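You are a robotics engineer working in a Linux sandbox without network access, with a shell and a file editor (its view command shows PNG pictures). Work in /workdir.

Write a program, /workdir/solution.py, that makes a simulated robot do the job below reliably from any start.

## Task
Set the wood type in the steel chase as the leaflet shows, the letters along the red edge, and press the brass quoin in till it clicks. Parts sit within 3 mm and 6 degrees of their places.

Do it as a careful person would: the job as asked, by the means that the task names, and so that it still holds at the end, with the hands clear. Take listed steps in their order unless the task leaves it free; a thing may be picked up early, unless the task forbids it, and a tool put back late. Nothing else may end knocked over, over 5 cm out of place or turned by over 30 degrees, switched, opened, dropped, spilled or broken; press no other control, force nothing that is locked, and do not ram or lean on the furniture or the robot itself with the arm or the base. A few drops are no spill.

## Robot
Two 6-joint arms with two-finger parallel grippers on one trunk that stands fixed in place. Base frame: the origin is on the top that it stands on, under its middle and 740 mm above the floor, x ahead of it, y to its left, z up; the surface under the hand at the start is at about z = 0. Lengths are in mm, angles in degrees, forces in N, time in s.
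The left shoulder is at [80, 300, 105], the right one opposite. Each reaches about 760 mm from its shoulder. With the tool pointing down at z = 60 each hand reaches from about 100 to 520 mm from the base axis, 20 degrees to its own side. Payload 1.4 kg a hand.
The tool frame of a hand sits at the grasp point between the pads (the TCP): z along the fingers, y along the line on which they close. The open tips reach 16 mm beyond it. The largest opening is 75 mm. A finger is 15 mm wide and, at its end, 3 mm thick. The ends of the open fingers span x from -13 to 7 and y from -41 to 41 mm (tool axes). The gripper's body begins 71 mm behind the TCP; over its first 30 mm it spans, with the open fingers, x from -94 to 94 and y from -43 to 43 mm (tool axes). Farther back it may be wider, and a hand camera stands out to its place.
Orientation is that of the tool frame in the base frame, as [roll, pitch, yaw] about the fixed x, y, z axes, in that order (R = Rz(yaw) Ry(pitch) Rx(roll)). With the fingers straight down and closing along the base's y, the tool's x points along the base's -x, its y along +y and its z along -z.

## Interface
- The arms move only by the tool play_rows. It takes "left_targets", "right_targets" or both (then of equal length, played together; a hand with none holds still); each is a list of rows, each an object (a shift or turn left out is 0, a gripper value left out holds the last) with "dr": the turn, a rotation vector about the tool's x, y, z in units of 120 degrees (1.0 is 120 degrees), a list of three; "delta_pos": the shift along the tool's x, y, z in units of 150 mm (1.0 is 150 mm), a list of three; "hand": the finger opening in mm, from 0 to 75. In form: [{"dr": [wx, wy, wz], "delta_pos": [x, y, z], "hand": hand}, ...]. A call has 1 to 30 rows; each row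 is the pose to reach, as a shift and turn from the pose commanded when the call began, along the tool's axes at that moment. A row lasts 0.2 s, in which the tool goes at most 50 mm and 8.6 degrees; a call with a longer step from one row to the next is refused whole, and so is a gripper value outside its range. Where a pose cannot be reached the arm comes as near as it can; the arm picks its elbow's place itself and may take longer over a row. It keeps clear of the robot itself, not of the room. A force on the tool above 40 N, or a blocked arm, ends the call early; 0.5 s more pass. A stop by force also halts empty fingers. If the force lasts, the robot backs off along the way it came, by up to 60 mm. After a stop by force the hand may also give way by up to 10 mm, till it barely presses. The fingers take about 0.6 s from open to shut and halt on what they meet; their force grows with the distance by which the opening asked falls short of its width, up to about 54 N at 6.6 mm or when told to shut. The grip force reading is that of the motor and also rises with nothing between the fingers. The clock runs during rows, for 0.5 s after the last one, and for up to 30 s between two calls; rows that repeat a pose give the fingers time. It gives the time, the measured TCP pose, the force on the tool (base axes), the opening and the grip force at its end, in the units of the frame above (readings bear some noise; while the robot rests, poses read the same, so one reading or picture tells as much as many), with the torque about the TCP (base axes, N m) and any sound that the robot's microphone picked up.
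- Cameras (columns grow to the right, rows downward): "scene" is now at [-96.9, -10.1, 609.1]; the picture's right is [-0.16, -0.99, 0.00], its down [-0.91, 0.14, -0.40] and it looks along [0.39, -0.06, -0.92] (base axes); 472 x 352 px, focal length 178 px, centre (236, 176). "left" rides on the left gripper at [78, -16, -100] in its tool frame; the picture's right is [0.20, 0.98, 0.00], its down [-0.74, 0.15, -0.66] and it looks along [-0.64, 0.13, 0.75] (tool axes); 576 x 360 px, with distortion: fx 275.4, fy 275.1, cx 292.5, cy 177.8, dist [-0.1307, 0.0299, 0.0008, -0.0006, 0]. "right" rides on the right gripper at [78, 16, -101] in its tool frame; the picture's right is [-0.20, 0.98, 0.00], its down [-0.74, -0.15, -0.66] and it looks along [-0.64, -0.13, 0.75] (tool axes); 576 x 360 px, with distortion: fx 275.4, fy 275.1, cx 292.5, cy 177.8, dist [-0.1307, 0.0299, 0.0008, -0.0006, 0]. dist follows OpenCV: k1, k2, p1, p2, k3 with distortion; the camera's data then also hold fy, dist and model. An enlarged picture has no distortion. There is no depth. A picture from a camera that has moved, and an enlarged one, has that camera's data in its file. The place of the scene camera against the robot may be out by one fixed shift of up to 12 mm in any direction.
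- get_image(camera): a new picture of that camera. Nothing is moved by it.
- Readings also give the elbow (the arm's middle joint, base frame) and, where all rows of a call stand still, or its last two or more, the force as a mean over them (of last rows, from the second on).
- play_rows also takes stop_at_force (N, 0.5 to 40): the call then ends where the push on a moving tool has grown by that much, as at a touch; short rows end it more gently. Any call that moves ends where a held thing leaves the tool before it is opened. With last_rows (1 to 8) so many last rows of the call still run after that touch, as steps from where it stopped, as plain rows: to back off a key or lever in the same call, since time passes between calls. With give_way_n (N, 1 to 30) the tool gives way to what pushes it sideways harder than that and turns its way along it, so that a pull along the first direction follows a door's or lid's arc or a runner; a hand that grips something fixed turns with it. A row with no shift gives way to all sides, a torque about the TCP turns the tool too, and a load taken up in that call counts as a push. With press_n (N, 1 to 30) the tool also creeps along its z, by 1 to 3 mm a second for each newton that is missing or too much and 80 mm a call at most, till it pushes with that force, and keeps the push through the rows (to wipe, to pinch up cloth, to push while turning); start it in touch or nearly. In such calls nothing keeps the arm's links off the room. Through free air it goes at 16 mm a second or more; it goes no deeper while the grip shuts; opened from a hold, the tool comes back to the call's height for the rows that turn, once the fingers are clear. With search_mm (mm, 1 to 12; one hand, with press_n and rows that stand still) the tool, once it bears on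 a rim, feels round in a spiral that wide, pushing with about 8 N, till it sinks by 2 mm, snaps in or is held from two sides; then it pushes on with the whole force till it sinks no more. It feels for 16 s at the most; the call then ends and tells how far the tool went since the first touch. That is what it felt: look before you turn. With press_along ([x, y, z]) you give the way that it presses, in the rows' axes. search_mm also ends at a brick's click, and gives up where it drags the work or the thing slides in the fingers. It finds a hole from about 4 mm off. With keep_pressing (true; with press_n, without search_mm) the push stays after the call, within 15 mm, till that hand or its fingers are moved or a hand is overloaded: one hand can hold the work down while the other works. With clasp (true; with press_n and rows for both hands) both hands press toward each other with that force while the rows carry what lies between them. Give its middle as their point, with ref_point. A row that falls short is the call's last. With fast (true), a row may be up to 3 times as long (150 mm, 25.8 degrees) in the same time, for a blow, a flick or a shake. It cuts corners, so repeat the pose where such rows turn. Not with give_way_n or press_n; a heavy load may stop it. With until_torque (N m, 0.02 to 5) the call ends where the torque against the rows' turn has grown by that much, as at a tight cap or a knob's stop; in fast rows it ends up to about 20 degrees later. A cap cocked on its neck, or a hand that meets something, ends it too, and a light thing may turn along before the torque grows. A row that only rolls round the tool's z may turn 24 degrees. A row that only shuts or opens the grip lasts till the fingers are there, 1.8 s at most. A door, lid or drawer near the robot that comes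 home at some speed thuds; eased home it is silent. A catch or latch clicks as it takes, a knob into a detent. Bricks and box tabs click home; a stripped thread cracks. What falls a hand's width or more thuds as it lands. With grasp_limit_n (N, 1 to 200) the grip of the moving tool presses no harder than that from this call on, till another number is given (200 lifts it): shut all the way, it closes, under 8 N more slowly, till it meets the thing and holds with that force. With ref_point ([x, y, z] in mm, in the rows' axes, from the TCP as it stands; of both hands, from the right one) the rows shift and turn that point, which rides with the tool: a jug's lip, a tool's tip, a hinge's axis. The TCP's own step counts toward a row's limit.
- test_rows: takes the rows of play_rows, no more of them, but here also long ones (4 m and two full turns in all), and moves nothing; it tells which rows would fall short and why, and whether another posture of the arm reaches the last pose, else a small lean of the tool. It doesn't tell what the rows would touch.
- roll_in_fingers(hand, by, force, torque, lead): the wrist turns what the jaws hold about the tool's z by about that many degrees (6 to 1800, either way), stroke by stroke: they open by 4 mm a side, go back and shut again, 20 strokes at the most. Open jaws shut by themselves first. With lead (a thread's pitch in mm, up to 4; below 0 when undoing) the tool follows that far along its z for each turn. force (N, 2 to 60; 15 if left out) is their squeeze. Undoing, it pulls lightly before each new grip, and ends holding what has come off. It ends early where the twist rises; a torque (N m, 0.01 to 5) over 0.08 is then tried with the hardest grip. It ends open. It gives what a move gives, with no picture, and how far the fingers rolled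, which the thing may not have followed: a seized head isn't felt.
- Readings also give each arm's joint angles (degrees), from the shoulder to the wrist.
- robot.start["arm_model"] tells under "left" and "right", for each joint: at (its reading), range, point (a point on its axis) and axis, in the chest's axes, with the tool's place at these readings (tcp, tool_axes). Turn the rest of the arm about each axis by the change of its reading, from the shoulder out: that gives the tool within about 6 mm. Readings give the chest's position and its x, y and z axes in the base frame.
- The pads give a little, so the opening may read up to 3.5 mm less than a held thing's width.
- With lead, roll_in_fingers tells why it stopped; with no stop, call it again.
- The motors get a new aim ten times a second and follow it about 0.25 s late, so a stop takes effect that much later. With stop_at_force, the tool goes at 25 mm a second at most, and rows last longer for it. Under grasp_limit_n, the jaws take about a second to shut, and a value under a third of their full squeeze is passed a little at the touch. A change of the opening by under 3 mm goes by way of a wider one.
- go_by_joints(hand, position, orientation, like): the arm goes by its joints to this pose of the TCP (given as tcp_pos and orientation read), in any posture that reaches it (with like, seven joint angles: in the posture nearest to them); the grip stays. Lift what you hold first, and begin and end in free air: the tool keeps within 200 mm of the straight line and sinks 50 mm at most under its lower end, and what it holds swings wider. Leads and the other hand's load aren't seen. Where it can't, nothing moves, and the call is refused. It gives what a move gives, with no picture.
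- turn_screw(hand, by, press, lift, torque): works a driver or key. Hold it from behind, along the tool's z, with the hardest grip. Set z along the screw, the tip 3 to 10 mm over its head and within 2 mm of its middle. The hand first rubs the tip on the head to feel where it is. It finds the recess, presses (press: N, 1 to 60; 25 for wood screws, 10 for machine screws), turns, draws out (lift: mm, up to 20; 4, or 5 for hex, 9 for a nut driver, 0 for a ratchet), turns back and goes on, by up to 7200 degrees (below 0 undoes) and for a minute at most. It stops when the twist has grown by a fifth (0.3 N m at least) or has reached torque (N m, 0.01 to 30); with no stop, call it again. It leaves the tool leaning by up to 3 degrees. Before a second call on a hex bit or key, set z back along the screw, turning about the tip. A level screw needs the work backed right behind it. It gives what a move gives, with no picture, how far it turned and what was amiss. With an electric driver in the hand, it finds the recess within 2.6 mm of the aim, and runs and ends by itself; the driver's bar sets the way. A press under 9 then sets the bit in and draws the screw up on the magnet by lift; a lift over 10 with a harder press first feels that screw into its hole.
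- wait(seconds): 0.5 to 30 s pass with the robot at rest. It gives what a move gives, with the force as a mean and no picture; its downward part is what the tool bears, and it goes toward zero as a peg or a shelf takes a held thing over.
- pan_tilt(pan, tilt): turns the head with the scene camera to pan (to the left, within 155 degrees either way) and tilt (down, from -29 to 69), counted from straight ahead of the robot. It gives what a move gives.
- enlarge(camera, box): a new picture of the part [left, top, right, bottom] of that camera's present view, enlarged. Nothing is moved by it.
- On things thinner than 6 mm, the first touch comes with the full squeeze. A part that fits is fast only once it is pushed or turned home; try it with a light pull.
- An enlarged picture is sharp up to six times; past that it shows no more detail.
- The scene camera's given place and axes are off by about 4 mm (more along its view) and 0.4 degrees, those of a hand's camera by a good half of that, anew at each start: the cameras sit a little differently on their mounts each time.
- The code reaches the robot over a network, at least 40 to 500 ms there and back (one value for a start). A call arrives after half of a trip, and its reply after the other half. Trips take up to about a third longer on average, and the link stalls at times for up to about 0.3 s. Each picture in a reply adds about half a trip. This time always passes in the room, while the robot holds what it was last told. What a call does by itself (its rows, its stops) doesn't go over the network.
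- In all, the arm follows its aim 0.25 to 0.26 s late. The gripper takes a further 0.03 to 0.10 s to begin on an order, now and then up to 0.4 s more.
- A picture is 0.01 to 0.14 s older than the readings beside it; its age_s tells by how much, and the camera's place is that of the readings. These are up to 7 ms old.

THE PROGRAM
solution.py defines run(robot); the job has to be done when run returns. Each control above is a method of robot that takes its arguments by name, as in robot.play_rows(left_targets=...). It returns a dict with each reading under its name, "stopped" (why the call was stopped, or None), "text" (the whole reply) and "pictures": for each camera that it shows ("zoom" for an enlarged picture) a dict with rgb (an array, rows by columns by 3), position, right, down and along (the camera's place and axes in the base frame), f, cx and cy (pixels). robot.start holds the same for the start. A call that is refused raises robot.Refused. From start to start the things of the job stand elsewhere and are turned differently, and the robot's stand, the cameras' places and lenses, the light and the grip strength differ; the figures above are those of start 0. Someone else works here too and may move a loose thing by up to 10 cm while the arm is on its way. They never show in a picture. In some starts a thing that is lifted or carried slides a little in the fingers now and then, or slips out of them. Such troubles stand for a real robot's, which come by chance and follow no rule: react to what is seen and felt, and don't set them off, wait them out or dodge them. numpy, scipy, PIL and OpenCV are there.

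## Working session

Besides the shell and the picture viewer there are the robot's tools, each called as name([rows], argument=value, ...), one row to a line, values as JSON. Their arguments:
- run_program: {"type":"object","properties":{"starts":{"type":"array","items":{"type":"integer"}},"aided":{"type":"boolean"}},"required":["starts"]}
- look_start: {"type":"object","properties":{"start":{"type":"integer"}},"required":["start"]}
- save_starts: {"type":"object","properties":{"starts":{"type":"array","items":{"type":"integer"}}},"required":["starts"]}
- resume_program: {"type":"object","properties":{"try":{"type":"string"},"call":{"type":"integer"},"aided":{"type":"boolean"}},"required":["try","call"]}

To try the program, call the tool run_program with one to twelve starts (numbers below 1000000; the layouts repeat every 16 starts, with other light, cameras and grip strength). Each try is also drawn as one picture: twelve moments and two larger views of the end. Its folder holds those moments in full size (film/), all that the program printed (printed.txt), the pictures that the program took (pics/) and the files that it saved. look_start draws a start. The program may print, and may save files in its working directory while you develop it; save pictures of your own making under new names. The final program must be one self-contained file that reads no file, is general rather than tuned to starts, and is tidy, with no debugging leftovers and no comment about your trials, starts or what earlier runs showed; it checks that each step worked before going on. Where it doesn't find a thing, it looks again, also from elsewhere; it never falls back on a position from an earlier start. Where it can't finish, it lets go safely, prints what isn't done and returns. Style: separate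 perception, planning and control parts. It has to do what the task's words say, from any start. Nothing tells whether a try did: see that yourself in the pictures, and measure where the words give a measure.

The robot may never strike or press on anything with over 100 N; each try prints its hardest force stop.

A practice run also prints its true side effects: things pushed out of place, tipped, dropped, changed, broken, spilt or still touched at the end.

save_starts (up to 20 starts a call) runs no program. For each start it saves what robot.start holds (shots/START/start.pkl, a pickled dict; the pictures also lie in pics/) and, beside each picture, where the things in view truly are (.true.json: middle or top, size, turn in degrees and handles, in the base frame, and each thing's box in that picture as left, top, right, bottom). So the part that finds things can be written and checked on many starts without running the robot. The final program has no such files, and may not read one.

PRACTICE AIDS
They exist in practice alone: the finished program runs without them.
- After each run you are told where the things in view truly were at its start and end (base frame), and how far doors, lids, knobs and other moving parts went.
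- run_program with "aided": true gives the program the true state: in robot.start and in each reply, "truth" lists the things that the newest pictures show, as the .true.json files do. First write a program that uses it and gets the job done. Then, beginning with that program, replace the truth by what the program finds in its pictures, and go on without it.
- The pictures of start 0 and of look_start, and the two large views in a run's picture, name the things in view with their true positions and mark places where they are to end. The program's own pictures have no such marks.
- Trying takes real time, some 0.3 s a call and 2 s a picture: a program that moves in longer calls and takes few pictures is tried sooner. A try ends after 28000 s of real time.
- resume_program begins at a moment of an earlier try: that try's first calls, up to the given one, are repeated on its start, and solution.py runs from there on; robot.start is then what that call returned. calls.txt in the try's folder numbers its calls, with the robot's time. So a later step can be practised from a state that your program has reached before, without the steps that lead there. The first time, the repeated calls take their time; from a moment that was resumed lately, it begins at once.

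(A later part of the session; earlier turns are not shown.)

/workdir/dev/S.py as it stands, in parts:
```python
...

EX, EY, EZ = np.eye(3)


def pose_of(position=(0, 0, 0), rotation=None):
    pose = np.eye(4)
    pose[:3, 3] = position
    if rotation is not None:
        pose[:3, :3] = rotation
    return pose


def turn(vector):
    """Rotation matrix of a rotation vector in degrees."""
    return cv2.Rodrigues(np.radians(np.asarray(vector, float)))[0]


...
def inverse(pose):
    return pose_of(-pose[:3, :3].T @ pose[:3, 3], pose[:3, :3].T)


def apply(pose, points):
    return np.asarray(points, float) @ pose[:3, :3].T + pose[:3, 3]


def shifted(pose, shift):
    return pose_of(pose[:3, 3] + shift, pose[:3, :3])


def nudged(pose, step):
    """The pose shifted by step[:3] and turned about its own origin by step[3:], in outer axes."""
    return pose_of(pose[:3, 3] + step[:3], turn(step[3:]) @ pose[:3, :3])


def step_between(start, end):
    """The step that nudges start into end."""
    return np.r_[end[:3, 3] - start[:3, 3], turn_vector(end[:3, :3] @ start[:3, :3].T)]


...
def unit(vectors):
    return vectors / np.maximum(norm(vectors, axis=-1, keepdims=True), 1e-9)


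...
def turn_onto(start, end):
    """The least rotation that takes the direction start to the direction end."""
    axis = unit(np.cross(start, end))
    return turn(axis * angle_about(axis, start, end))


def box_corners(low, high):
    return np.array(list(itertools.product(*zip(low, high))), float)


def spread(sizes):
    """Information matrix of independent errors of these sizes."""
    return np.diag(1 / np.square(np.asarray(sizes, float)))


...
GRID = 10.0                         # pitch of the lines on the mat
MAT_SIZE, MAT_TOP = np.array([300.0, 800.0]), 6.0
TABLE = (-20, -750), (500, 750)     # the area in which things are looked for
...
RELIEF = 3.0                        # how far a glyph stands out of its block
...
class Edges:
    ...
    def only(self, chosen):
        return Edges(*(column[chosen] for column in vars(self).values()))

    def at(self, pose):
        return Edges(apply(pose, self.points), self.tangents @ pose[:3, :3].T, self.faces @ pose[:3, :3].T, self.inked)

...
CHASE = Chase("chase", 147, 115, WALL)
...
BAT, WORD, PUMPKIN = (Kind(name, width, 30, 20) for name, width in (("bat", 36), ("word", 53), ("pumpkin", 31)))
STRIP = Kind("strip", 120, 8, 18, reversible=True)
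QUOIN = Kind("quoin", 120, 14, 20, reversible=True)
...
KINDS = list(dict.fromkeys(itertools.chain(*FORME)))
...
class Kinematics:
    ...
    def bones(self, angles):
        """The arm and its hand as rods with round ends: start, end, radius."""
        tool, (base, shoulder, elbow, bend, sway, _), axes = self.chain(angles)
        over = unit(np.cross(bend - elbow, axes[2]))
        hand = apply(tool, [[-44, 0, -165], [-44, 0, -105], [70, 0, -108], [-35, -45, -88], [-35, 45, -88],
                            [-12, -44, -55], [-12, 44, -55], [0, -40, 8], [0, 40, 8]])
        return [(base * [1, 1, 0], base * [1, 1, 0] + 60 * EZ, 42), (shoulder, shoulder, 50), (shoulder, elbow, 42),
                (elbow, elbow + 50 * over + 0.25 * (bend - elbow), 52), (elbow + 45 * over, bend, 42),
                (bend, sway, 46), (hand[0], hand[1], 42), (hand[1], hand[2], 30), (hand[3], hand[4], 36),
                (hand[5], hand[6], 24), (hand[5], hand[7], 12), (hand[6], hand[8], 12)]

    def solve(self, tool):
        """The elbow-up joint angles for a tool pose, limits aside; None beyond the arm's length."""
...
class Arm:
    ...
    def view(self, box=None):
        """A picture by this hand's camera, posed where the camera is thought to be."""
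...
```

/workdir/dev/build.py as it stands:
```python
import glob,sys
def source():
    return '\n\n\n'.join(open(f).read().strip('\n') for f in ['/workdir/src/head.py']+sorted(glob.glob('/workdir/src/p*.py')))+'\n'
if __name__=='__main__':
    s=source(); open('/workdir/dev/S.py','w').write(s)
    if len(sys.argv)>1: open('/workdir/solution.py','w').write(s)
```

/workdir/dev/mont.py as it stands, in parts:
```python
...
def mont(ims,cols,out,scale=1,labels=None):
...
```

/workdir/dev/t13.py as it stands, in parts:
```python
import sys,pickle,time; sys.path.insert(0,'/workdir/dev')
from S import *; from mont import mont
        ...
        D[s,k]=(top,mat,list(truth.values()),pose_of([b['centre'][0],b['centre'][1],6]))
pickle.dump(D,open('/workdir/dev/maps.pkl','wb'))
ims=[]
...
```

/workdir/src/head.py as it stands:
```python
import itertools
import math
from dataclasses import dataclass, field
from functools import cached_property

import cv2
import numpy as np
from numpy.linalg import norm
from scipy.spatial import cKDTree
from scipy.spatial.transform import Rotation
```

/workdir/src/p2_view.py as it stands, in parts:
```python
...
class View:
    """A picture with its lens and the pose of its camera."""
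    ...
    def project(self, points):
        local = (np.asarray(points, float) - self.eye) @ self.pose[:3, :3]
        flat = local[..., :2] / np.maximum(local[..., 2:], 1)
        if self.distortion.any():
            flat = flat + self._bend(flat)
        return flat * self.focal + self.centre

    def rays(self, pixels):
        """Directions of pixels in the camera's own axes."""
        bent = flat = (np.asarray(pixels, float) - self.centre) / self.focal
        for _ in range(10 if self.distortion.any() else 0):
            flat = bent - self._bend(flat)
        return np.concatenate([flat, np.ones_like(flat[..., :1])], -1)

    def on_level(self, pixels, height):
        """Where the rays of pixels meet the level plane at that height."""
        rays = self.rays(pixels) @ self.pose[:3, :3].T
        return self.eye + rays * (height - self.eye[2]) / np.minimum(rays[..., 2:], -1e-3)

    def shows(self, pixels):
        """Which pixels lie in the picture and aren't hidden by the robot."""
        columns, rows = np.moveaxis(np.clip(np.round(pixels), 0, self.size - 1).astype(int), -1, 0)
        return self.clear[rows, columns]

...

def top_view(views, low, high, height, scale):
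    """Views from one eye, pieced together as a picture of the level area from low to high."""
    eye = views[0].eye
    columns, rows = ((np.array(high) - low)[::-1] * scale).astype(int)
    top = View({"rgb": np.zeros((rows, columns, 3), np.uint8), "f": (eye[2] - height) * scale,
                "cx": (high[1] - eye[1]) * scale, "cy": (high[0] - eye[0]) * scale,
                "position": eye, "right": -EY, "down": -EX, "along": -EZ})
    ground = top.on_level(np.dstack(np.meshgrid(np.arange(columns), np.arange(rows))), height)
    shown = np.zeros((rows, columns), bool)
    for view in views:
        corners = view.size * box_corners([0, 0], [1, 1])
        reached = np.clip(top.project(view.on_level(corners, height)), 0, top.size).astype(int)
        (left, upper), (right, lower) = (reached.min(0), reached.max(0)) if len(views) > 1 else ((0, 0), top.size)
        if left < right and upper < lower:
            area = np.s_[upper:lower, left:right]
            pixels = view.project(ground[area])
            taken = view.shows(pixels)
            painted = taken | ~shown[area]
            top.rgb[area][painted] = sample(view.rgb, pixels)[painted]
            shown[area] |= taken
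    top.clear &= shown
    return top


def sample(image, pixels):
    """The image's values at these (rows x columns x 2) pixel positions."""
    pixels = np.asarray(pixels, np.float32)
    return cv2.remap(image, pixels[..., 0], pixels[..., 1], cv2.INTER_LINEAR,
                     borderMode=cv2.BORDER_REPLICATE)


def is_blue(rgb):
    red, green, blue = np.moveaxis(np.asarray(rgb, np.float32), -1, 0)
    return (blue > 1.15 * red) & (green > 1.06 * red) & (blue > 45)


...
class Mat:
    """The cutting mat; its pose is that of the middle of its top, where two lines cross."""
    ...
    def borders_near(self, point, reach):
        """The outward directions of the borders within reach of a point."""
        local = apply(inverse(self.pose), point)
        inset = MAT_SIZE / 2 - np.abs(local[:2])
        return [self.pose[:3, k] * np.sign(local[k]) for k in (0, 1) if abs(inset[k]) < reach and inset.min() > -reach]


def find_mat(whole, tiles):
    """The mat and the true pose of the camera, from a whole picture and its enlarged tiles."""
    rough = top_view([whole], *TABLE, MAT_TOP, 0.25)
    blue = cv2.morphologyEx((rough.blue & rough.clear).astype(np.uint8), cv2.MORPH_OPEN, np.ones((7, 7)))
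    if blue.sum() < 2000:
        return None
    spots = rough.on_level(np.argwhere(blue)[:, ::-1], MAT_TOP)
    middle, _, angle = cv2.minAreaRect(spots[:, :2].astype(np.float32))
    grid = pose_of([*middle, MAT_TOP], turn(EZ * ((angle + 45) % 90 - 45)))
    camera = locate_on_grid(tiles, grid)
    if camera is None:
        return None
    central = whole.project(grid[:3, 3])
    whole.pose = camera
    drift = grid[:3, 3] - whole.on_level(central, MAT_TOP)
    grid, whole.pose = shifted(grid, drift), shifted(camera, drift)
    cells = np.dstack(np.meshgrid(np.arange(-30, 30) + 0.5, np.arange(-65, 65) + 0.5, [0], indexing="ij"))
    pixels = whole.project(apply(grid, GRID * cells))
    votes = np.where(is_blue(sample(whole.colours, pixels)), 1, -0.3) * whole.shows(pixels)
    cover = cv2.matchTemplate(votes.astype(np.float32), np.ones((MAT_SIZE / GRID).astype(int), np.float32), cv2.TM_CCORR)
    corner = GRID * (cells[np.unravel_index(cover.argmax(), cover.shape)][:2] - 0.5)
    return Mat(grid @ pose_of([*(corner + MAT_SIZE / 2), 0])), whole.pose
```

View /workdir/pics/a.png

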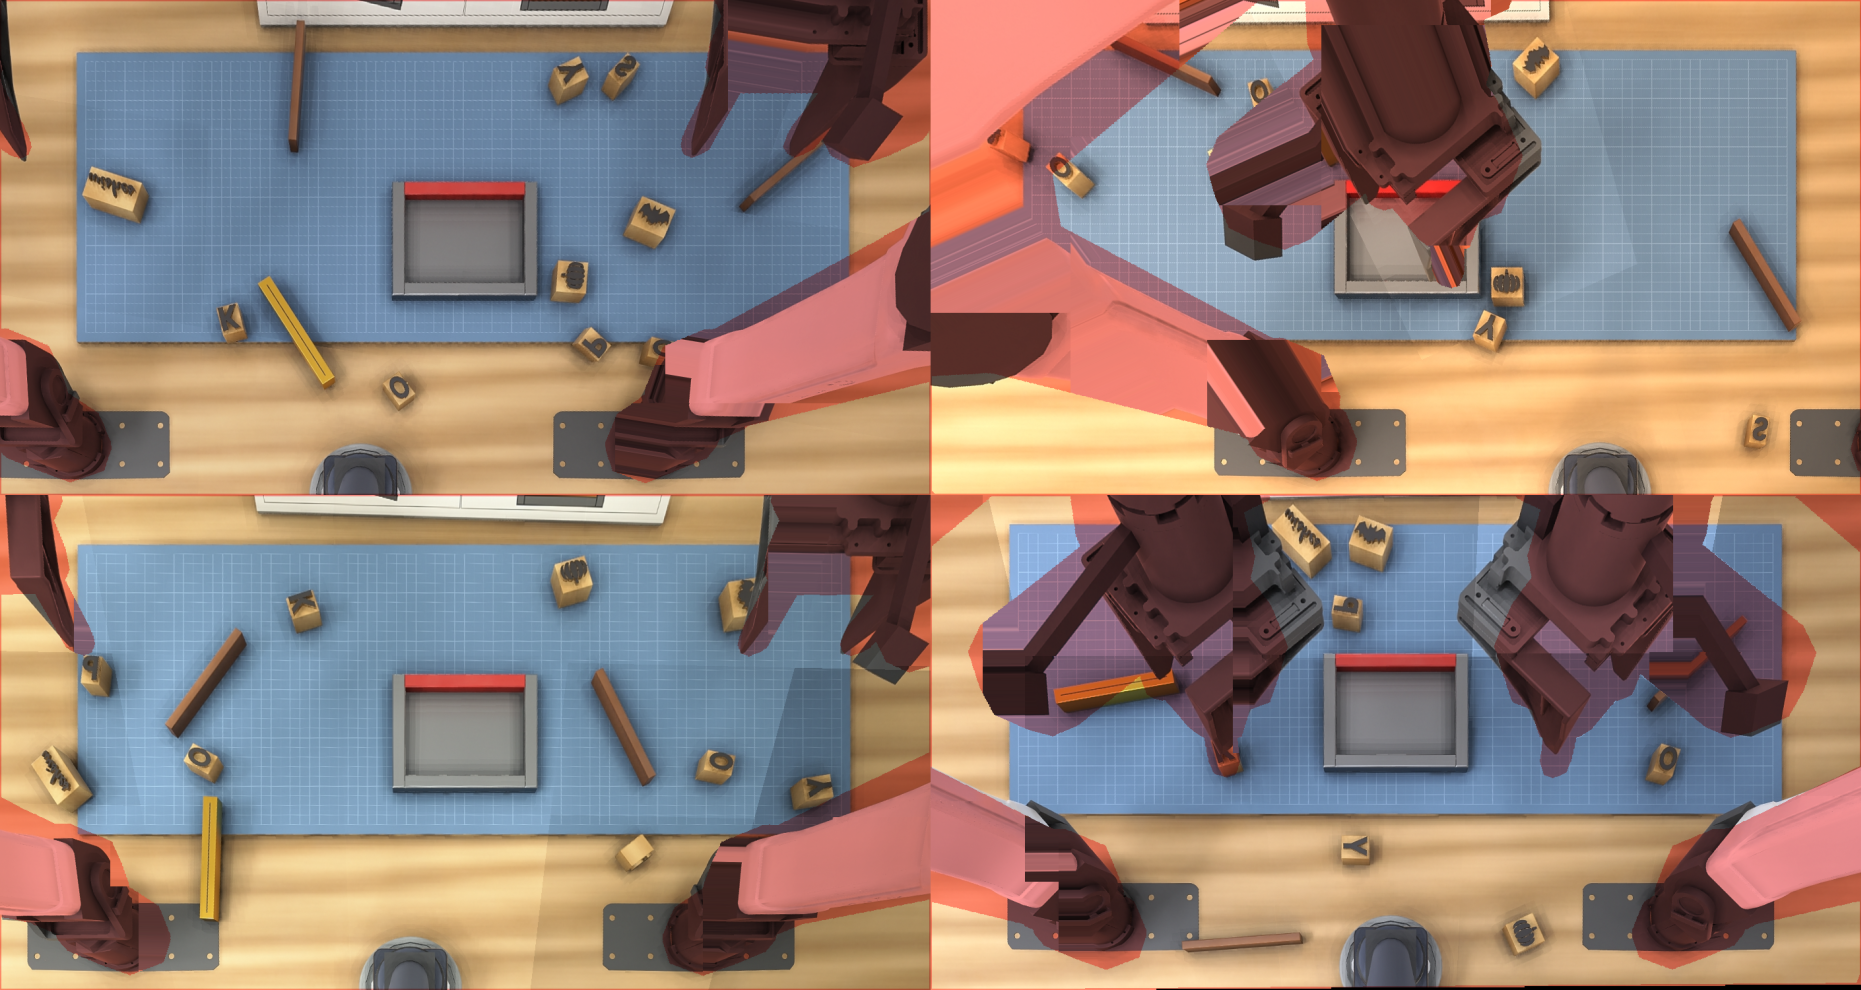

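```bash
cd /workdir; python3 - <<'E'
s=open('/workdir/src/p2_view.py').read()
s=s.replace('''            painted = taken | ~shown[area]
''','''            painted = taken | ~shown[area] & ((pixels >= 0) & (pixels < view.size)).all(2)
''')
s=s.replace('''def top_view(''','''def match_exposure(tiles, whole):
    """Darkens enlarged parts of a picture till they all agree."""
    gains = []
    for tile in tiles:
        small = cv2.resize(tile.colours, (40, 30), interpolation=cv2.INTER_AREA)
        pixels = (np.dstack(np.meshgrid(np.arange(40), np.arange(30))) + 0.5) * tile.size / [40, 30]
        wanted = sample(whole.colours, tile.rays(pixels)[..., :2] * whole.focal + whole.centre)
        fair = np.maximum(small, wanted).max(2) < 235
        gains.append(wanted[fair].mean(0) / small[fair].mean(0) if fair.sum() > 20 else np.ones(3))
    for tile, gain in zip(tiles, gains):
        tile.rgb = (tile.rgb * (gain / np.max(gains)) + 0.5).astype(np.uint8)


def top_view(''')
open('/workdir/src/p2_view.py','w').write(s)
s=open('/workdir/src/p5_kinematics.py').read()
s=s.replace("[-35, -45, -88], [-35, 45, -88],","[-62, -30, -88], [-62, 30, -88],").replace("(hand[3], hand[4], 36)","(hand[3], hand[4], 32)")
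open('/workdir/src/p5_kinematics.py','w').write(s)
s=open('/workdir/src/p0_geometry.py').read()
s=s.replace('''EX, EY, EZ = np.eye(3)
''','''EX, EY, EZ = np.eye(3)
BALL = np.array([way / norm(way) for way in itertools.product((-1, 0, 1), repeat=3) if any(way)])
''').replace("[way / norm(way) for","[np.divide(way, norm(way)) for")
open('/workdir/src/p0_geometry.py','w').write(s)
E
cat > src/p3_things.py <<'E'
# ======================================================================================
# Perception: finding things and measuring their poses
# ======================================================================================

@dataclass(eq=False)
class Thing:
    """A thing where it was last seen."""
    kind: Kind
    pose: np.ndarray
    score: float = 0.0      # how well it matched its picture, up to 1

    @property
    def middle(self):
        return apply(self.pose, self.kind.middle)

    @property
    def corners(self):
        return apply(self.pose, box_corners(self.kind.low, self.kind.high))

    @property
    def tilt(self):
        return math.degrees(math.acos(np.clip(self.pose[2, 2], -1, 1)))

    def distance(self, points):
        """How far points lie outside it; below 0 inside."""
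        local = apply(inverse(self.pose), points)
        beyond = np.maximum(self.kind.low - local, local - self.kind.high)
        return norm(np.maximum(beyond, 0), axis=-1) + np.minimum(beyond.max(-1), 0)

    def hides(self, points, eye):
        """Which points lie behind its body as seen from the eye."""
        into = inverse(self.pose)
        start, ways = apply(into, eye), apply(into, points) - apply(into, eye)
        high = np.r_[self.kind.high[:2], self.kind.body]
        shares = (np.array([self.kind.low, high])[:, None] - start) / np.where(ways == 0, 1e-9, ways)
        return shares.min(0).max(-1) < np.minimum(shares.max(0).min(-1), 1 - 1 / norm(ways, axis=-1))


def edges_in(view, kind, pose, others=()):
    """The edges of a thing that face the eye and that no other thing hides."""
    edges = kind.edges.at(pose)
    facing = edges.facing(view.eye)
    seen = facing.max(1) > np.where(edges.inked, 0.25, 0.04)
    for other in others:
        if other.kind is not CHASE and norm(other.middle - pose[:3, 3]) < 110:
            seen &= ~other.hides(edges.points, view.eye)
    return edges.only(seen)


def edge_pixels(view, edges):
    """Where edges lie in the picture, and their normals; on a glyph these point out of the ink."""
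    pixels = view.project(edges.points)
    along = unit(view.project(edges.points + 0.1 * edges.tangents) - pixels)
    return pixels, along[:, ::-1] * [-1, 1]


def find_edges(view, edges, reach):
    """For each edge point: how many pixels along its normal the picture's edge lies, and its strength."""
    pixels, normals = edge_pixels(view, edges)
    count = math.ceil(4 * reach) + 4
    offsets = np.arange(-count, count + 1) / 2
    track = pixels[:, None] + offsets[:, None] * normals[:, None]
    tones = sample(view.tones, track)
    steps = tones[:, 2:] - tones[:, :-2]
    strength = np.where(edges.inked[:, None], np.maximum(steps[..., 0], 0), norm(steps, axis=2))
    inner = strength[:, 2:-2]
    peaks = (inner >= strength[:, 1:-3]) & (inner >= strength[:, 3:-1])
    merit = peaks * inner / (inner + 0.08) * np.exp(-(offsets[3:-3] / reach) ** 2 / 2)
    rows, best = np.arange(len(pixels))[:, None], merit.argmax(1)[:, None]
    colours = sample(view.colours, track)[rows, best + np.arange(7)]
    change = colours[:, -1] - colours[:, 0]
    shares = ((colours - colours[:, :1]) * change[:, None]).sum(2) / ((change ** 2).sum(1, keepdims=True) + 1e-3)
    found = offsets[best[:, 0] + 3] + np.clip((0.5 - shares).sum(1) / 2, -1, 1)
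    strength = (peaks * inner)[rows, best][:, 0] * view.shows(pixels + found[:, None] * normals)
    return found, strength / (strength + 0.03), pixels, normals


def fit(view, kind, pose, doubts, reach=2.5, others=(), mat=None):
    """Fits a pose to the picture. It is held to the given one within doubts (mm, degrees, or their
    information matrix), and rests on the ground where a mat is given. reach is the search in mm."""
    prior, expected = (doubts if np.ndim(doubts) == 2 else spread(doubts)), pose
    scale = view.scale(pose[:3, 3])
    for width in np.maximum(reach * scale * np.array([1, 0.8, 0.6, 0.45, 0.3, 0.2, 0.15]), 1):
        edges = edges_in(view, kind, pose, others)
        if len(edges.points) < 10:
            break
        found, weights, pixels, normals = find_edges(view, edges, width)
        gradient = np.stack([((view.project(edges.points + 0.1 * axis) - pixels) * normals).sum(1) * 10
                             for axis in np.eye(3)], 1)
        slope = np.c_[gradient, np.radians(np.cross(edges.points - pose[:3, 3], gradient))]
        if mat:
            expected = shifted(expected, EZ * (rested(kind, pose, mat)[2, 3] - expected[2, 3]))
        step = np.zeros(6)
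        for _ in range(3):
            weighted = slope.T * weights / (1 + ((found - slope @ step) / (0.7 * width)) ** 2) ** 2
            step = np.linalg.solve(weighted @ slope + prior, weighted @ found + prior @ step_between(pose, expected))
        pose = nudged(pose, step)
    return Thing(kind, pose, match(view, kind, pose, others))


def rested(kind, pose, mat):
    """The pose raised or lowered till the thing touches the table or the mat."""
    points = apply(pose, np.vstack([kind.edges.points, box_corners(kind.low, np.r_[kind.high[:2], kind.body])]))
    return shifted(pose, EZ * (np.clip(4 * mat.inset(points), 0, MAT_TOP) - points[:, 2]).max())


def glyph_match(view, kind, pose, others=()):
    """Correlation of the glyph with the picture, and the share of the face that it rests on."""
    points, ink = kind.face
    eye = apply(inverse(pose), view.eye)
    if unit(eye - EZ * kind.height)[2] < 0.2:
        return 0.0, 0.0
    behind = points + (points - eye) * RELIEF / (eye[2] - kind.height)
    world = apply(pose, points)
    pixels = view.project(world)
    used = ((np.abs(behind[..., :2]) < kind.high[:2] - 0.5).all(2) | (ink > 0.5)) & view.shows(pixels)
    for other in others:
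        if other.kind is not CHASE and norm(other.middle - pose[:3, 3]) < 70:
            used &= ~other.hides(world.reshape(-1, 3), view.eye).reshape(used.shape)
    if used.mean() < 0.3:
        return 0.0, 0.0
    ink = cv2.GaussianBlur(ink, (0, 0), 1.6 / view.scale(pose[:3, 3]))[used]
    warmth = sample(view.tones[..., 0], pixels)[used]
    ink, warmth = ink - ink.mean(), warmth - warmth.mean()
    return -np.mean(ink * warmth) / (ink.std() + 1e-3) / math.hypot(warmth.std(), 0.035), used.mean()


def body_match(view, kind, pose):
    """The share of a thing's outline that is filled with its colour."""
    high = np.r_[kind.high[:2], kind.body]
    raster = np.array(list(itertools.product(*(np.linspace(a + 1.2, b - 1.2, n)
                                               for a, b, n in zip(kind.low, high, (12, 4, 4))))))
    pixels = view.project(apply(pose, raster))[None]
    warmth, lightness, purple = sample(view.tones, pixels)[0].T
    fitting = ~is_blue(sample(view.colours, pixels)[0])
    shown = view.shows(pixels[0])
    return np.mean(fitting[shown]) if shown.mean() > 0.3 else 0.0


def match(view, kind, pose, others=()):
    """How well a pose explains the picture: near 1 for the right one, under 0.5 for most others."""
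    edges = edges_in(view, kind, pose, others)
    edges = edges.only(~edges.inked & view.shows(view.project(edges.points)))
    if len(edges.points) < 15:
        return 0.0
    tolerance = max(1.0, 0.5 * view.scale(pose[:3, 3]))
    found, weights, _, _ = find_edges(view, edges, 1.5 * tolerance)
    score = np.average(weights * np.exp(-(found / tolerance) ** 2 / 2), weights=np.where(edges.facing(view.eye).min(1) > 0, 0.4, 1))
    if kind.is_block:
        glyph, share = glyph_match(view, kind, pose, others)
        score = 0.3 * score + 0.7 * glyph if share else 0.8 * score
    return score * body_match(view, kind, pose) ** 2


class Finder:
    """Tries out poses of things about a spot of a top view."""

    STEP = 2        # pixels between the places tried
    BORDER = 110

    def __init__(self, top, mat, height):
        self.top, self.mat, self.height = top, mat, height
        off_mat = cv2.dilate((~top.blue).astype(np.uint8), np.ones((3, 3))) * top.clear
        across, down = (cv2.Sobel(top.tones, cv2.CV_32F, dx, 1 - dx, scale=1 / 8) * off_mat[..., None] for dx in (1, 0))
        xx, yy, xy = (across ** 2).sum(2), (down ** 2).sum(2), (across * down).sum(2)
        plain = self._responses(np.sqrt(xx + yy), np.arctan2(2 * xy, xx - yy) / 2, 8, 0.025)
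        inked = self._responses(np.hypot(across[..., 0], down[..., 0]), np.arctan2(down[..., 0], across[..., 0]), 16, 0.04)
        self.responses = np.pad(np.array(plain + inked), [(0, 0)] + [(self.BORDER, self.BORDER)] * 2)

    def _responses(self, strength, angle, count, half):
        strength, bins = (strength ** 2 / (strength ** 2 + half ** 2)).astype(np.float32), np.round(angle * 8 / np.pi) % count
        near = [cv2.dilate(strength * (bins == k), np.ones((3, 3)))[::self.STEP, ::self.STEP] for k in range(count)]
        wide = [np.maximum(near[k], 0.75 * np.maximum(near[k - 1], near[(k + 1) % count])) for k in range(count)]
        return [cv2.GaussianBlur(each, (0, 0), 0.6) - 0.25 * np.mean(near, 0) for each in wide]

    def slide(self, kind, pose, reach):
        """The best merit of a pose shifted sideways by up to reach, and that pose."""
        edges = edges_in(self.top, kind, pose)
        edges = edges.only(slice(None, None, len(edges.points) // 110 + 1))
        pixels, normals = edge_pixels(self.top, edges)
        bins = np.round(np.arctan2(normals[:, 1], normals[:, 0]) * 8 / np.pi).astype(int)
        mm = self.STEP / self.top.scale(EZ * self.height)
        half = round(reach / mm)
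        windows = np.lib.stride_tricks.sliding_window_view(self.responses, (2 * half + 1,) * 2, (1, 2))
        columns, rows = np.clip(np.round(pixels / self.STEP).astype(int) + self.BORDER - half, 0, np.array(windows.shape[2:0:-1]) - 1).T
        merits = windows[np.where(edges.inked, 8 + bins % 16, bins % 8), rows, columns].mean(0)
        place = np.array(np.unravel_index(merits.argmax(), merits.shape))
        return merits.max(), shifted(pose, np.r_[(half - place) * mm, 0])

    def stances(self, kind, spot, fallen):
        """The ways in which a thing may rest near a spot: flat, or leaning on the mat's border."""
        sides = [np.eye(3)]
        if fallen:
            sides = [turn(90 * axis) for axis in (EX, -EX, EY, -EY, 2 * EX)] if kind.is_block else [turn(90 * EX)]
        leans = [np.eye(3)]
        for outward in self.mat.borders_near(spot, max(kind.width, kind.depth) / 2 + 14):
            leans += [turn(np.cross(EZ, outward) * angle) for angle in ((12, 21, 30) if kind.is_block else (7, 15))]
        step = 4 if not kind.is_block else 9 if kind is WORD else 12
        for side, lean, yaw in itertools.product(sides, leans, range(0, 180 if kind.reversible else 360, step)):
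            rotation = lean @ turn(EZ * yaw) @ side
            yield pose_of(np.r_[spot[:2], 0] - rotation @ kind.middle, rotation)

    def guesses(self, kind, spot, fallen, count):
        """The most promising poses of a thing that covers this spot."""
        level = np.r_[spot[:2], self.height]
        tried = []
        for pose in self.stances(kind, spot, fallen):
            lowest = (pose[2, :3] * np.array([kind.low, kind.high])).min(0).sum() + pose[2, 3]
            flat = np.abs(pose[2, :3]).max() > 0.999
            pose[2, 3] += flat * self.mat.ground(level) - lowest
            tried.append(self.slide(kind, pose, max(16, kind.width * 0.45)))
        return [rested(kind, pose, self.mat) for _, pose in sorted(tried, key=lambda each: -each[0])[:count]]


def resting_doubts(kind, pose, mat):
    """What is uncertain about a thing at rest: on the mat's border also its lean."""
    insets = mat.inset(Thing(kind, pose).corners)
    on_border = insets.min() < 2 and insets.max() > -2 and mat.inset(apply(pose, kind.middle)) < 6
    return [20, 20, 0.7, 8, 8, 30] if on_border else [20, 20, 0.1, 0.1, 0.1, 30]


def fit_resting(view, kind, pose, mat, others=(), reach=2.5):
    """Fits a thing that rests on the table, the mat or both."""
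    doubts = resting_doubts(kind, pose, mat)
    if doubts[3] < 1:
        up = pose[:3, np.abs(pose[2, :3]).argmax()]
        middle, rotation = apply(pose, kind.middle), turn_onto(up * np.sign(up[2]), EZ) @ pose[:3, :3]
        pose = pose_of(middle - rotation @ kind.middle, rotation)
    return fit(view, kind, rested(kind, pose, mat), doubts, reach, others, mat)


def odd_spots(top, mat, height):
    """How much each pixel of a top view stands out from the mat or the table."""
    ground = top.on_level(np.dstack(np.meshgrid(*map(np.arange, top.size))), MAT_TOP)
    inset = mat.inset(ground)
    table = (inset < -4) & top.clear & (top.tones[..., 0] > 0.25)
    odd = (inset > 1.5) & ~top.blue
    if table.sum() > 500:
        departure = top.tones - np.median(top.tones[table], 0)
        odd |= (inset < -2.5) & (norm(departure / [0.22, 0.2, 0.07], axis=2) > 1)
    return odd & top.clear


def identify(finder, view, spot, kinds, others=()):
    """The thing that best explains what lies at a spot."""
    found = []
    for fallen, enough in ((False, 0.7), (True, 0)):
        for kind in kinds:
            found += [fit_resting(view, kind, pose, finder.mat, others) for pose in finder.guesses(kind, spot, fallen, 2)]
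        best = max(found, key=lambda thing: thing.score)
        if best.score > enough:
            break
    return best
E
sed -i 's/^BALL=.*$//; s/^        g=l\[.full.\].pose.copy()/        g=l["full"].pose.copy(); match_exposure(l["tiles"],l["full"])\n        for v in l["tiles"]: v.__dict__.pop("colours")/' dev/t13.py
python3 dev/build.py; python3 dev/t13.py >/dev/null
cat > dev/t14.py <<'E'
import sys,pickle,time; sys.path.insert(0,'/workdir/dev')
from S import *; from mont import mont
np.set_printoptions(suppress=True,linewidth=160,precision=2)
D=pickle.load(open('/workdir/dev/maps.pkl','rb'))
def kind_of(t):
    n=t['name']
    for k in KINDS:
        if (len(k.name)==1 and f' {k.name.lower()} ' in n) or (len(k.name)>1 and k.name in n): return k
def draw(im,v,th,col=(0,255,0),z=1,o=0):
    for p in v.project(edges_in(v,th.kind,th.pose).points): cv2.circle(im,tuple(np.round((p-o+.5)*z-.5).astype(int).tolist()),0,col,-1)
if __name__=='__main__':
  ims=[]; lab=[]
  for key in [(int(a),0) for a in sys.argv[1:]]:
    top,mat,T,B=D[key]; t0=time.time(); F=Finder(top,mat,20); print(key,'finder',round(time.time()-t0,2))
    for t in T:
        k=kind_of(t)
        if not k: continue
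        c=apply(mat.pose@inverse(B),t['centre']); p=top.project(c)
        if not top.shows(p): continue
        t0=time.time(); R=sorted([max([fit_resting(top,kk,g,mat) for g in F.guesses(kk,c+[5,-4,0],t['tilt']>50,2)],key=lambda x:x.score) for kk in KINDS],key=lambda x:-x.score)
        b=R[0]; yaw=np.degrees(np.arctan2(b.pose[1,0],b.pose[0,0])); per=180 if k.reversible else 360
        print(k.name,t['tilt'],'->',b.kind.name,round(b.score,2),'|',R[1].kind.name,round(R[1].score,2),(apply(b.pose,EZ*b.kind.height/2)-c).round(1),round((yaw-t['yaw']+per/2)%per-per/2),round(b.tilt),f'{time.time()-t0:.1f}s')
E
python3 dev/t14.py 0 9 7
```

```text
(0, 0) finder 0.39
Y 0 -> Y 0.85 | P 0.52 [ 0.7 -0.2 -0.5] 0 0 0.8s
K 0 -> K 0.85 | Y 0.42 [ 0.1  0.2 -0.5] 1 0 0.5s
O 0 -> O 0.86 | P 0.74 [ 0.3  0.  -0.1] -1 2 0.4s
O 0 -> O 0.85 | S 0.46 [ 0.1 -0.2 -0.5] 1 0 0.3s
P 19 -> P 0.88 | S 0.41 [-0.3  0.7 -0. ] 0 19 0.4s
S 0 -> S 0.8 | strip 0.48 [ 0.7 -0.1 -0.5] -179 0 0.4s
bat 0 -> bat 0.86 | pumpkin 0.61 [ 0.2  0.1 -0.5] 0 0 0.2s
word 0 -> word 0.78 | bat 0.53 [ 0.7  0.1 -0.5] 0 0 0.3s
pumpkin 0 -> pumpkin 0.87 | P 0.58 [ 0.2  0.2 -0.5] -1 0 0.3s
strip 0 -> strip 0.65 | quoin 0.44 [0.2 0.  0. ] 0 0 0.4s
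strip 0 -> strip 0.35 | quoin 0.2 [-12.8  15.8   0. ] 1 0 0.3s
quoin 0 -> strip 0.71 | quoin 0.53 [-0.2  2.3 -0.8] 0 5 0.5s
(9, 0) finder 0.43
K 0 -> K 0.85 | Y 0.42 [ 0.7  0.1 -0.5] 0 0 0.2s
O 0 -> O 0.86 | S 0.52 [ 0.4 -0.1 -0.5] -2 0 0.3s
O 0 -> O 0.86 | S 0.45 [ 0.3  0.  -0.5] 0 0 0.3s
P 0 -> P 0.84 | quoin 0.37 [ 0.3  0.2 -0.5] 0 0 0.4s
S 90 -> S 0.47 | P 0.44 [ 0.5  0.5 -0.5] 171 90 1.3s
bat 0 -> bat 0.67 | pumpkin 0.63 [ 0.5  0.1 -0.5] 1 0 0.3s
word 10 -> word 0.76 | bat 0.52 [ 0.2  0.5 -0.3] 1 10 0.5s
pumpkin 0 -> pumpkin 0.85 | P 0.62 [ 0.7 -0.1 -0.5] 0 0 0.3s
strip 0 -> strip 0.65 | quoin 0.28 [0.1 0.1 0. ] 0 0 0.3s
strip 0 -> strip 0.69 | quoin 0.14 [ 0. -0.  0.] 0 0 0.2s
quoin 4 -> strip 0.77 | quoin 0.76 [1.4 3.4 0.5] -1 6 0.5s
Y 0 -> Y 0.89 | P 0.55 [ 0.4 -0.3 -0.5] 0 0 0.4s
(7, 0) finder 0.38
Y 0 -> Y 0.87 | K 0.43 [10.3 -9.8 -0.5] 0 0 0.5s
K 0 -> K 0.84 | Y 0.45 [10.6 -9.8 -0.5] -1 0 0.2s
O 0 -> O 0.77 | S 0.41 [10.7 -9.6 -0.5] 0 0 0.3s
S 0 -> S 0.85 | pumpkin 0.52 [ 10.7 -10.1  -0.5] 0 0 0.3s
bat 0 -> bat 0.86 | pumpkin 0.68 [10.5 -9.8 -0.5] 0 0 0.5s
word 0 -> word 0.47 | bat 0.45 [10.8 -9.6 -0.5] 1 0 0.3s
pumpkin 0 -> pumpkin 0.87 | K 0.48 [10.4 -9.7 -0.5] 1 0 0.3s
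strip 0 -> strip 0.7 | quoin 0.29 [ 10.1 -10.    0. ] 0 0 0.4s
quoin 0 -> strip 0.63 | quoin 0.55 [  9.6 -10.7  -1. ] 1 0 0.3s
```

```bash
cd /workdir; python3 - <<'E'
s=open('/workdir/src/p2_view.py').read()
a=s.index('    grid, whole.pose = shifted'); 
s=s[:a]+'''    grid, camera = shifted(grid, drift), shifted(camera, drift)
    for view in (whole, *tiles):
        view.pose = camera
    fine = top_view(tiles, *TABLE, MAT_TOP, 0.5)
    cells = np.dstack(np.meshgrid(np.arange(-30, 30) + 0.5, np.arange(-65, 65) + 0.5, [0], indexing="ij"))
    pixels = fine.project(apply(grid, GRID * cells))
    votes = (np.where(is_blue(sample(fine.colours, pixels)), 1, -0.3) * fine.shows(pixels)).astype(np.float32)
    cover = cv2.matchTemplate(votes, np.ones((MAT_SIZE / GRID).astype(int), np.float32), cv2.TM_CCORR)
    corner = GRID * (cells[np.unravel_index(cover.argmax(), cover.shape)][:2] - 0.5)
    return Mat(grid @ pose_of([*(corner + MAT_SIZE / 2), 0])), camera
'''
open('/workdir/src/p2_view.py','w').write(s)
E
python3 dev/build.py; python3 dev/t13.py | cut -c1-30 | tr '\n' ' '
cat > dev/t15.py <<'E'
from t14 import *
ims=[]
for key in ((9,0),(7,0),(13,0),(15,0)):
    top,mat,T,B=D[key]; o=odd_spots(top,mat,20); im=top.rgb[...,::-1].copy(); im[o]=(255,0,255); im[~top.clear]//=3; ims.append(im)
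mont(ims,2,'/workdir/pics/a.png',.6)
L=pickle.load(open('/workdir/runs/008_start3/log.pkl','rb'))
def stat(v,k,P):
    r=np.array(list(itertools.product(np.linspace(-55,55,12),np.linspace(-k.depth/2+1.5,k.depth/2-1.5,3),[k.body]))); px=v.project(apply(P,r))[None]
    return np.percentile(sample(v.tones,px)[0],[10,50,90],axis=0).T.round(2).tolist()
for s in (0,1,4,6,7,8,9,10,13,15):
    top,mat,T,B=D[s,0]
    for t in T:
        k=kind_of(t)
        if k in (STRIP,QUOIN) and t['tilt']<2:
            P=mat.pose@inverse(B)@pose_of(np.array(t['centre'])-k.middle,turn(EZ*t['yaw']))
            if top.shows(top.project(Thing(k,P).corners)).all(): print(s,k.name,stat(top,k,P))
for i in (26,27,28,32,33,34):
    t,v,z,f=L[i]; k=kind_of(t); print(k.name,stat(pickle.load(open('/workdir/dev/meas.pkl','rb'))[26 if i<30 else 32][2][(i-26)%3],k,pose_of(np.array(t['centre'])-k.middle,turn(EZ*t['yaw']))))
E
cd dev; python3 t15.py
```

```text
0 [-4.42 -2.62  3.  ] 0.0 [-7. 1 [ 2.98 -4.5   3.  ] 0.0 [  6 4 [  2.08 -13.47   3.  ] 0.0 [ 6 [-2.64 -3.97  3.  ] 0.0 [ 0. 7 [-2.71  7.87  3.  ] 0.0 [-3. 8 [-4.06 -1.28  3.  ] 0.51 [ 7 9 [-2.   6.3  3. ] 0.0 [-2.3   10 [ -2.09 -12.29   3.  ] 0.0  13 [18.92 -1.52  3.  ] 0.0 [ 9 15 [ 1.31 10.97  3.  ] 0.0 [-3 0 strip [[0.53, 0.6, 0.64], [2.34, 2.36, 2.39], [0.03, 0.04, 0.05]]
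0 quoin [[1.04, 1.12, 1.17], [2.33, 2.49, 2.51], [-0.35, -0.32, -0.26]]
1 strip [[0.59, 0.63, 0.67], [2.3, 2.33, 2.36], [0.05, 0.05, 0.06]]
4 strip [[0.54, 0.59, 0.62], [2.25, 2.28, 2.3], [0.01, 0.02, 0.03]]
4 strip [[0.49, 0.54, 0.61], [2.18, 2.2, 2.21], [0.02, 0.03, 0.04]]
6 strip [[0.52, 0.56, 0.59], [2.37, 2.41, 2.45], [0.02, 0.03, 0.04]]
6 strip [[0.44, 0.53, 0.59], [2.3, 2.31, 2.34], [0.03, 0.04, 0.05]]
6 quoin [[0.89, 1.1, 1.15], [2.24, 2.4, 2.42], [-0.35, -0.32, -0.23]]
7 strip [[0.69, 0.74, 0.78], [2.42, 2.43, 2.44], [0.03, 0.04, 0.05]]
7 quoin [[1.11, 1.21, 1.31], [2.38, 2.54, 2.56], [-0.33, -0.29, -0.24]]
8 strip [[0.54, 0.59, 0.64], [2.32, 2.34, 2.38], [0.04, 0.05, 0.06]]
8 quoin [[0.97, 1.08, 1.19], [2.33, 2.46, 2.5], [-0.35, -0.28, -0.23]]
9 strip [[0.54, 0.58, 0.62], [2.35, 2.38, 2.41], [-0.0, 0.0, 0.01]]
9 strip [[0.51, 0.56, 0.63], [2.31, 2.33, 2.34], [0.01, 0.02, 0.03]]
10 strip [[0.45, 0.57, 0.6], [2.41, 2.44, 2.46], [0.04, 0.04, 0.06]]
10 strip [[0.45, 0.54, 0.59], [2.39, 2.41, 2.42], [0.04, 0.05, 0.06]]
10 quoin [[0.99, 1.07, 1.11], [2.34, 2.52, 2.53], [-0.32, -0.3, -0.25]]
13 strip [[0.45, 0.48, 0.52], [2.5, 2.52, 2.55], [0.04, 0.05, 0.06]]
13 quoin [[0.92, 1.0, 1.04], [2.38, 2.51, 2.55], [-0.33, -0.29, -0.24]]
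15 strip [[0.5, 0.58, 0.63], [2.42, 2.45, 2.48], [0.02, 0.03, 0.05]]
15 strip [[0.5, 0.55, 0.59], [2.42, 2.43, 2.44], [0.03, 0.03, 0.04]]
15 quoin [[0.98, 1.04, 1.13], [2.38, 2.52, 2.54], [-0.37, -0.29, -0.26]]
strip [[0.43, 0.49, 0.56], [2.37, 2.41, 2.45], [0.03, 0.04, 0.04]]
strip [[0.51, 0.56, 0.61], [2.35, 2.39, 2.46], [0.02, 0.03, 0.04]]
strip [[0.42, 0.52, 0.58], [2.43, 2.48, 2.53], [0.03, 0.03, 0.04]]
quoin [[0.06, 0.26, 0.82], [2.53, 2.7, 2.8], [-0.3, -0.11, -0.04]]
quoin [[0.36, 0.92, 1.2], [2.3, 2.49, 2.73], [-0.37, -0.29, -0.16]]
quoin [[0.03, 0.41, 1.08], [2.52, 2.7, 2.84], [-0.33, -0.15, -0.02]]
```

View /workdir/pics/a.png

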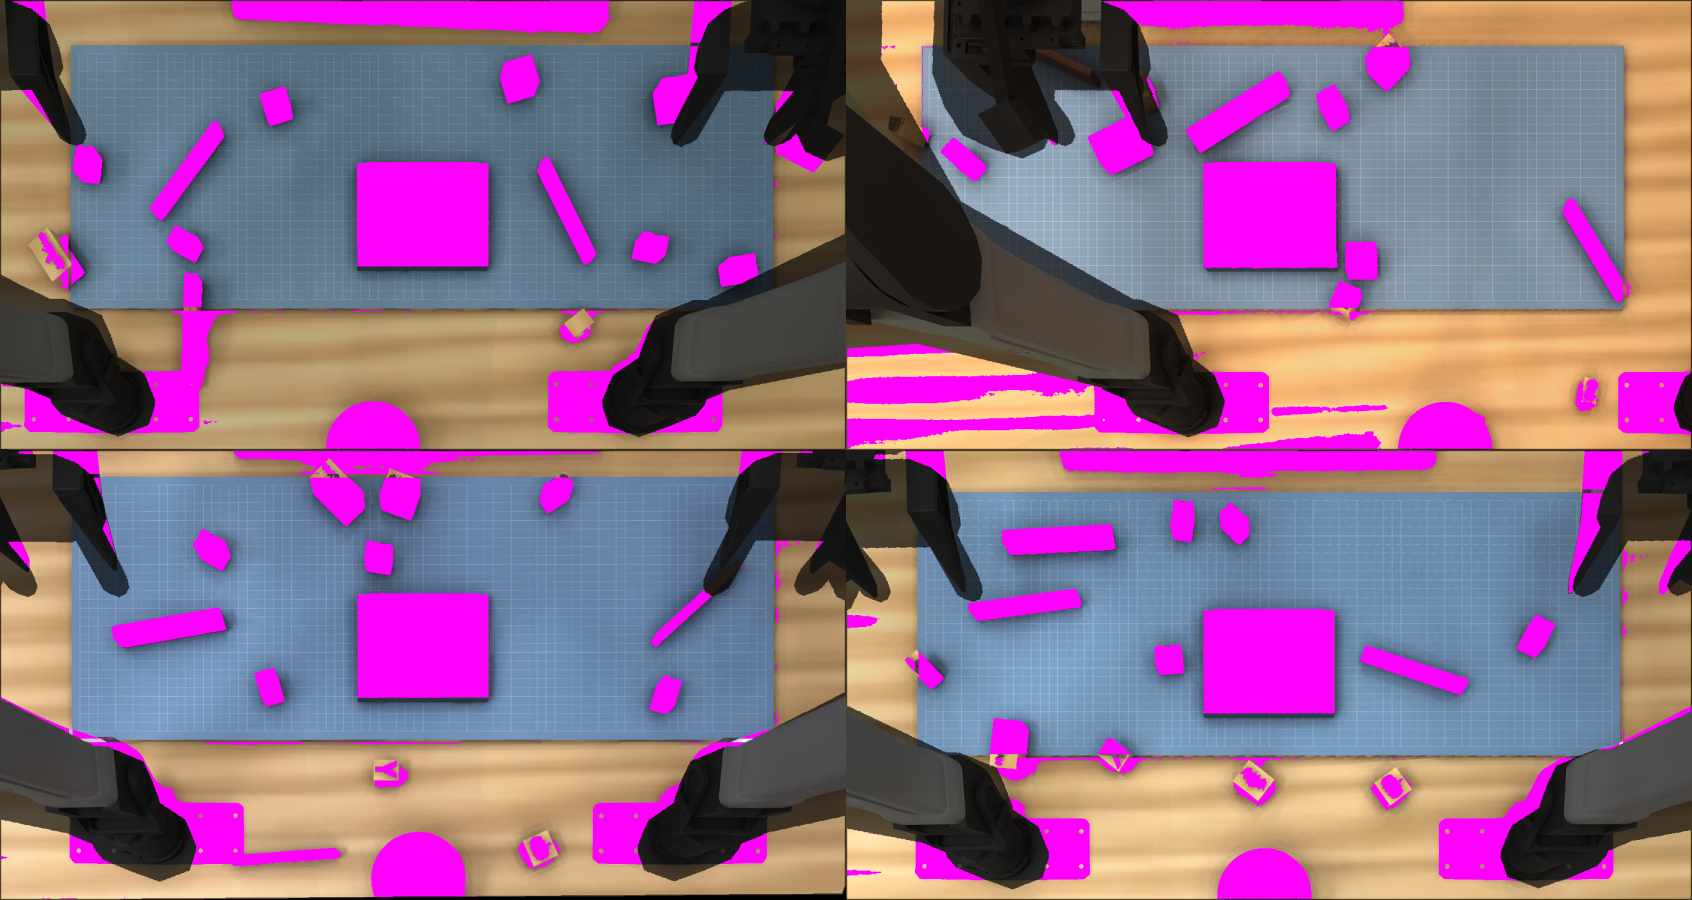

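```bash
cd /workdir; cat > dev/t16.py <<'E'
from t14 import *
for s in range(16):
    st=pickle.load(open(f'/workdir/shots/{s}/start.pkl','rb')); o=[]
    for c in ('scene','left','right'):
        v=View(st['pictures'][c]); T=v.tones.reshape(-1,3); T=T[T[:,1]>2.2]; w=np.percentile(T[:,0],1.5)
        m=T[T[:,0]<w+.1]; o.append(f'{w:.2f} {np.median(m,0)} {len(m)/len(T):.2f}')
    print(s,' | '.join(o))
for s in (0,1,4,6,7,8,9,10,13,15):
    top,mat,T,B=D[s,0]; g=top.on_level(np.dstack(np.meshgrid(*map(np.arange,top.size))),6); m=(mat.inset(g)>3)&top.clear
    c=top.project(apply(mat.pose,[-50,0,0])).astype(int)
    print(s,np.percentile(top.tones[m][:,0],[2,50,75]),np.median(top.tones[m],0),'chase',top.tones[c[1],c[0]],'red',top.tones[c[1]-76,c[0]])
E
cd dev; python3 t16.py
```

```text
0 -0.40 [-0.39  2.44 -0.  ] 0.06 | -0.38 [-0.37  2.61 -0.01] 0.18 | -0.37 [-0.36  2.55 -0.  ] 0.35
1 -0.35 [-0.34  2.55  0.  ] 0.06 | -0.29 [-0.28  2.55 -0.  ] 0.10 | -0.25 [-0.24  2.53  0.01] 0.40
2 -0.40 [-0.39  2.5   0.01] 0.08 | -0.40 [-0.39  2.55 -0.02] 0.25 | -0.42 [-0.41  2.6  -0.01] 0.28
3 -0.34 [-0.33  2.56 -0.02] 0.10 | -0.37 [-0.36  2.53 -0.01] 0.27 | -0.31 [-0.3   2.47 -0.01] 0.28
4 -0.41 [-0.4   2.44 -0.02] 0.10 | -0.44 [-0.43  2.57  0.01] 0.32 | -0.35 [-0.34  2.57  0.01] 0.18
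5 -0.34 [-0.33  2.51 -0.  ] 0.08 | -0.44 [-0.43  2.56 -0.04] 0.23 | -0.33 [-0.32  2.48 -0.02] 0.29
6 -0.43 [-0.42  2.44 -0.01] 0.06 | -0.42 [-0.4   2.49 -0.01] 0.21 | -0.50 [-0.49  2.48 -0.01] 0.37
7 -0.23 [-0.22  2.57 -0.01] 0.05 | -0.29 [-0.27  2.48 -0.03] 0.37 | -0.28 [-0.28  2.54 -0.01] 0.10
8 -0.38 [-0.37  2.5   0.  ] 0.07 | -0.38 [-0.37  2.55 -0.01] 0.35 | -0.39 [-0.38  2.6  -0.02] 0.10
9 -0.38 [-0.37  2.53 -0.03] 0.09 | -0.41 [-0.4   2.6  -0.04] 0.18 | -0.38 [-0.37  2.53 -0.03] 0.29
10 -0.44 [-0.43  2.53  0.  ] 0.05 | -0.46 [-0.45  2.7  -0.01] 0.08 | -0.44 [-0.43  2.48 -0.01] 0.40
11 -0.39 [-0.39  2.56 -0.01] 0.09 | -0.39 [-0.39  2.61 -0.02] 0.16 | -0.39 [-0.38  2.53 -0.01] 0.32
12 -0.34 [-0.34  2.53 -0.01] 0.09 | -0.35 [-0.34  2.59 -0.02] 0.15 | -0.31 [-0.3   2.5  -0.01] 0.37
13 -0.43 [-0.42  2.58 -0.  ] 0.10 | -0.46 [-0.45  2.6   0.  ] 0.24 | -0.37 [-0.35  2.5  -0.  ] 0.27
14 -0.33 [-0.32  2.52 -0.01] 0.06 | -0.28 [-0.27  2.57 -0.01] 0.10 | -0.24 [-0.22  2.56  0.01] 0.37
15 -0.42 [-0.41  2.6  -0.02] 0.08 | -0.36 [-0.35  2.58 -0.  ] 0.24 | -0.44 [-0.43  2.54 -0.01] 0.29
0 [-0.39 -0.37 -0.35] [-0.37  2.51 -0.  ] chase [0.03 2.5  0.01] red [1.13 2.13 0.5 ]
1 [-0.37 -0.34 -0.31] [-0.34  2.45  0.01] chase [0.06 2.42 0.02] red [1.17 2.1  0.5 ]
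4 [-0.42 -0.4  -0.37] [-0.4   2.35 -0.01] chase [ 0.01  2.38 -0.  ] red [1.07 1.92 0.48]
6 [-0.43 -0.41 -0.39] [-0.41  2.51 -0.02] chase [-0.01  2.5   0.01] red [1.06 2.14 0.47]
7 [-0.23 -0.21 -0.19] [-0.21  2.57 -0.01] chase [0.18 2.59 0.01] red [1.26 2.3  0.47]
8 [-0.38 -0.36 -0.34] [-0.36  2.5   0.  ] chase [0.04 2.52 0.02] red [1.   2.33 0.45]
9 [-0.38 -0.35 -0.33] [-0.35  2.47 -0.03] chase [ 0.03  2.47 -0.02] red [1.13 2.13 0.46]
10 [-0.44 -0.42 -0.4 ] [-0.42  2.54  0.  ] chase [-0.03  2.53  0.01] red [1.08 2.22 0.5 ]
13 [-0.45 -0.42 -0.4 ] [-0.42  2.54 -0.  ] chase [-0.02  2.53  0.02] red [1.06 2.1  0.5 ]
15 [-0.43 -0.41 -0.38] [-0.41  2.56 -0.02] chase [-0.01  2.58 -0.01] red [1.12 2.18 0.47]
```

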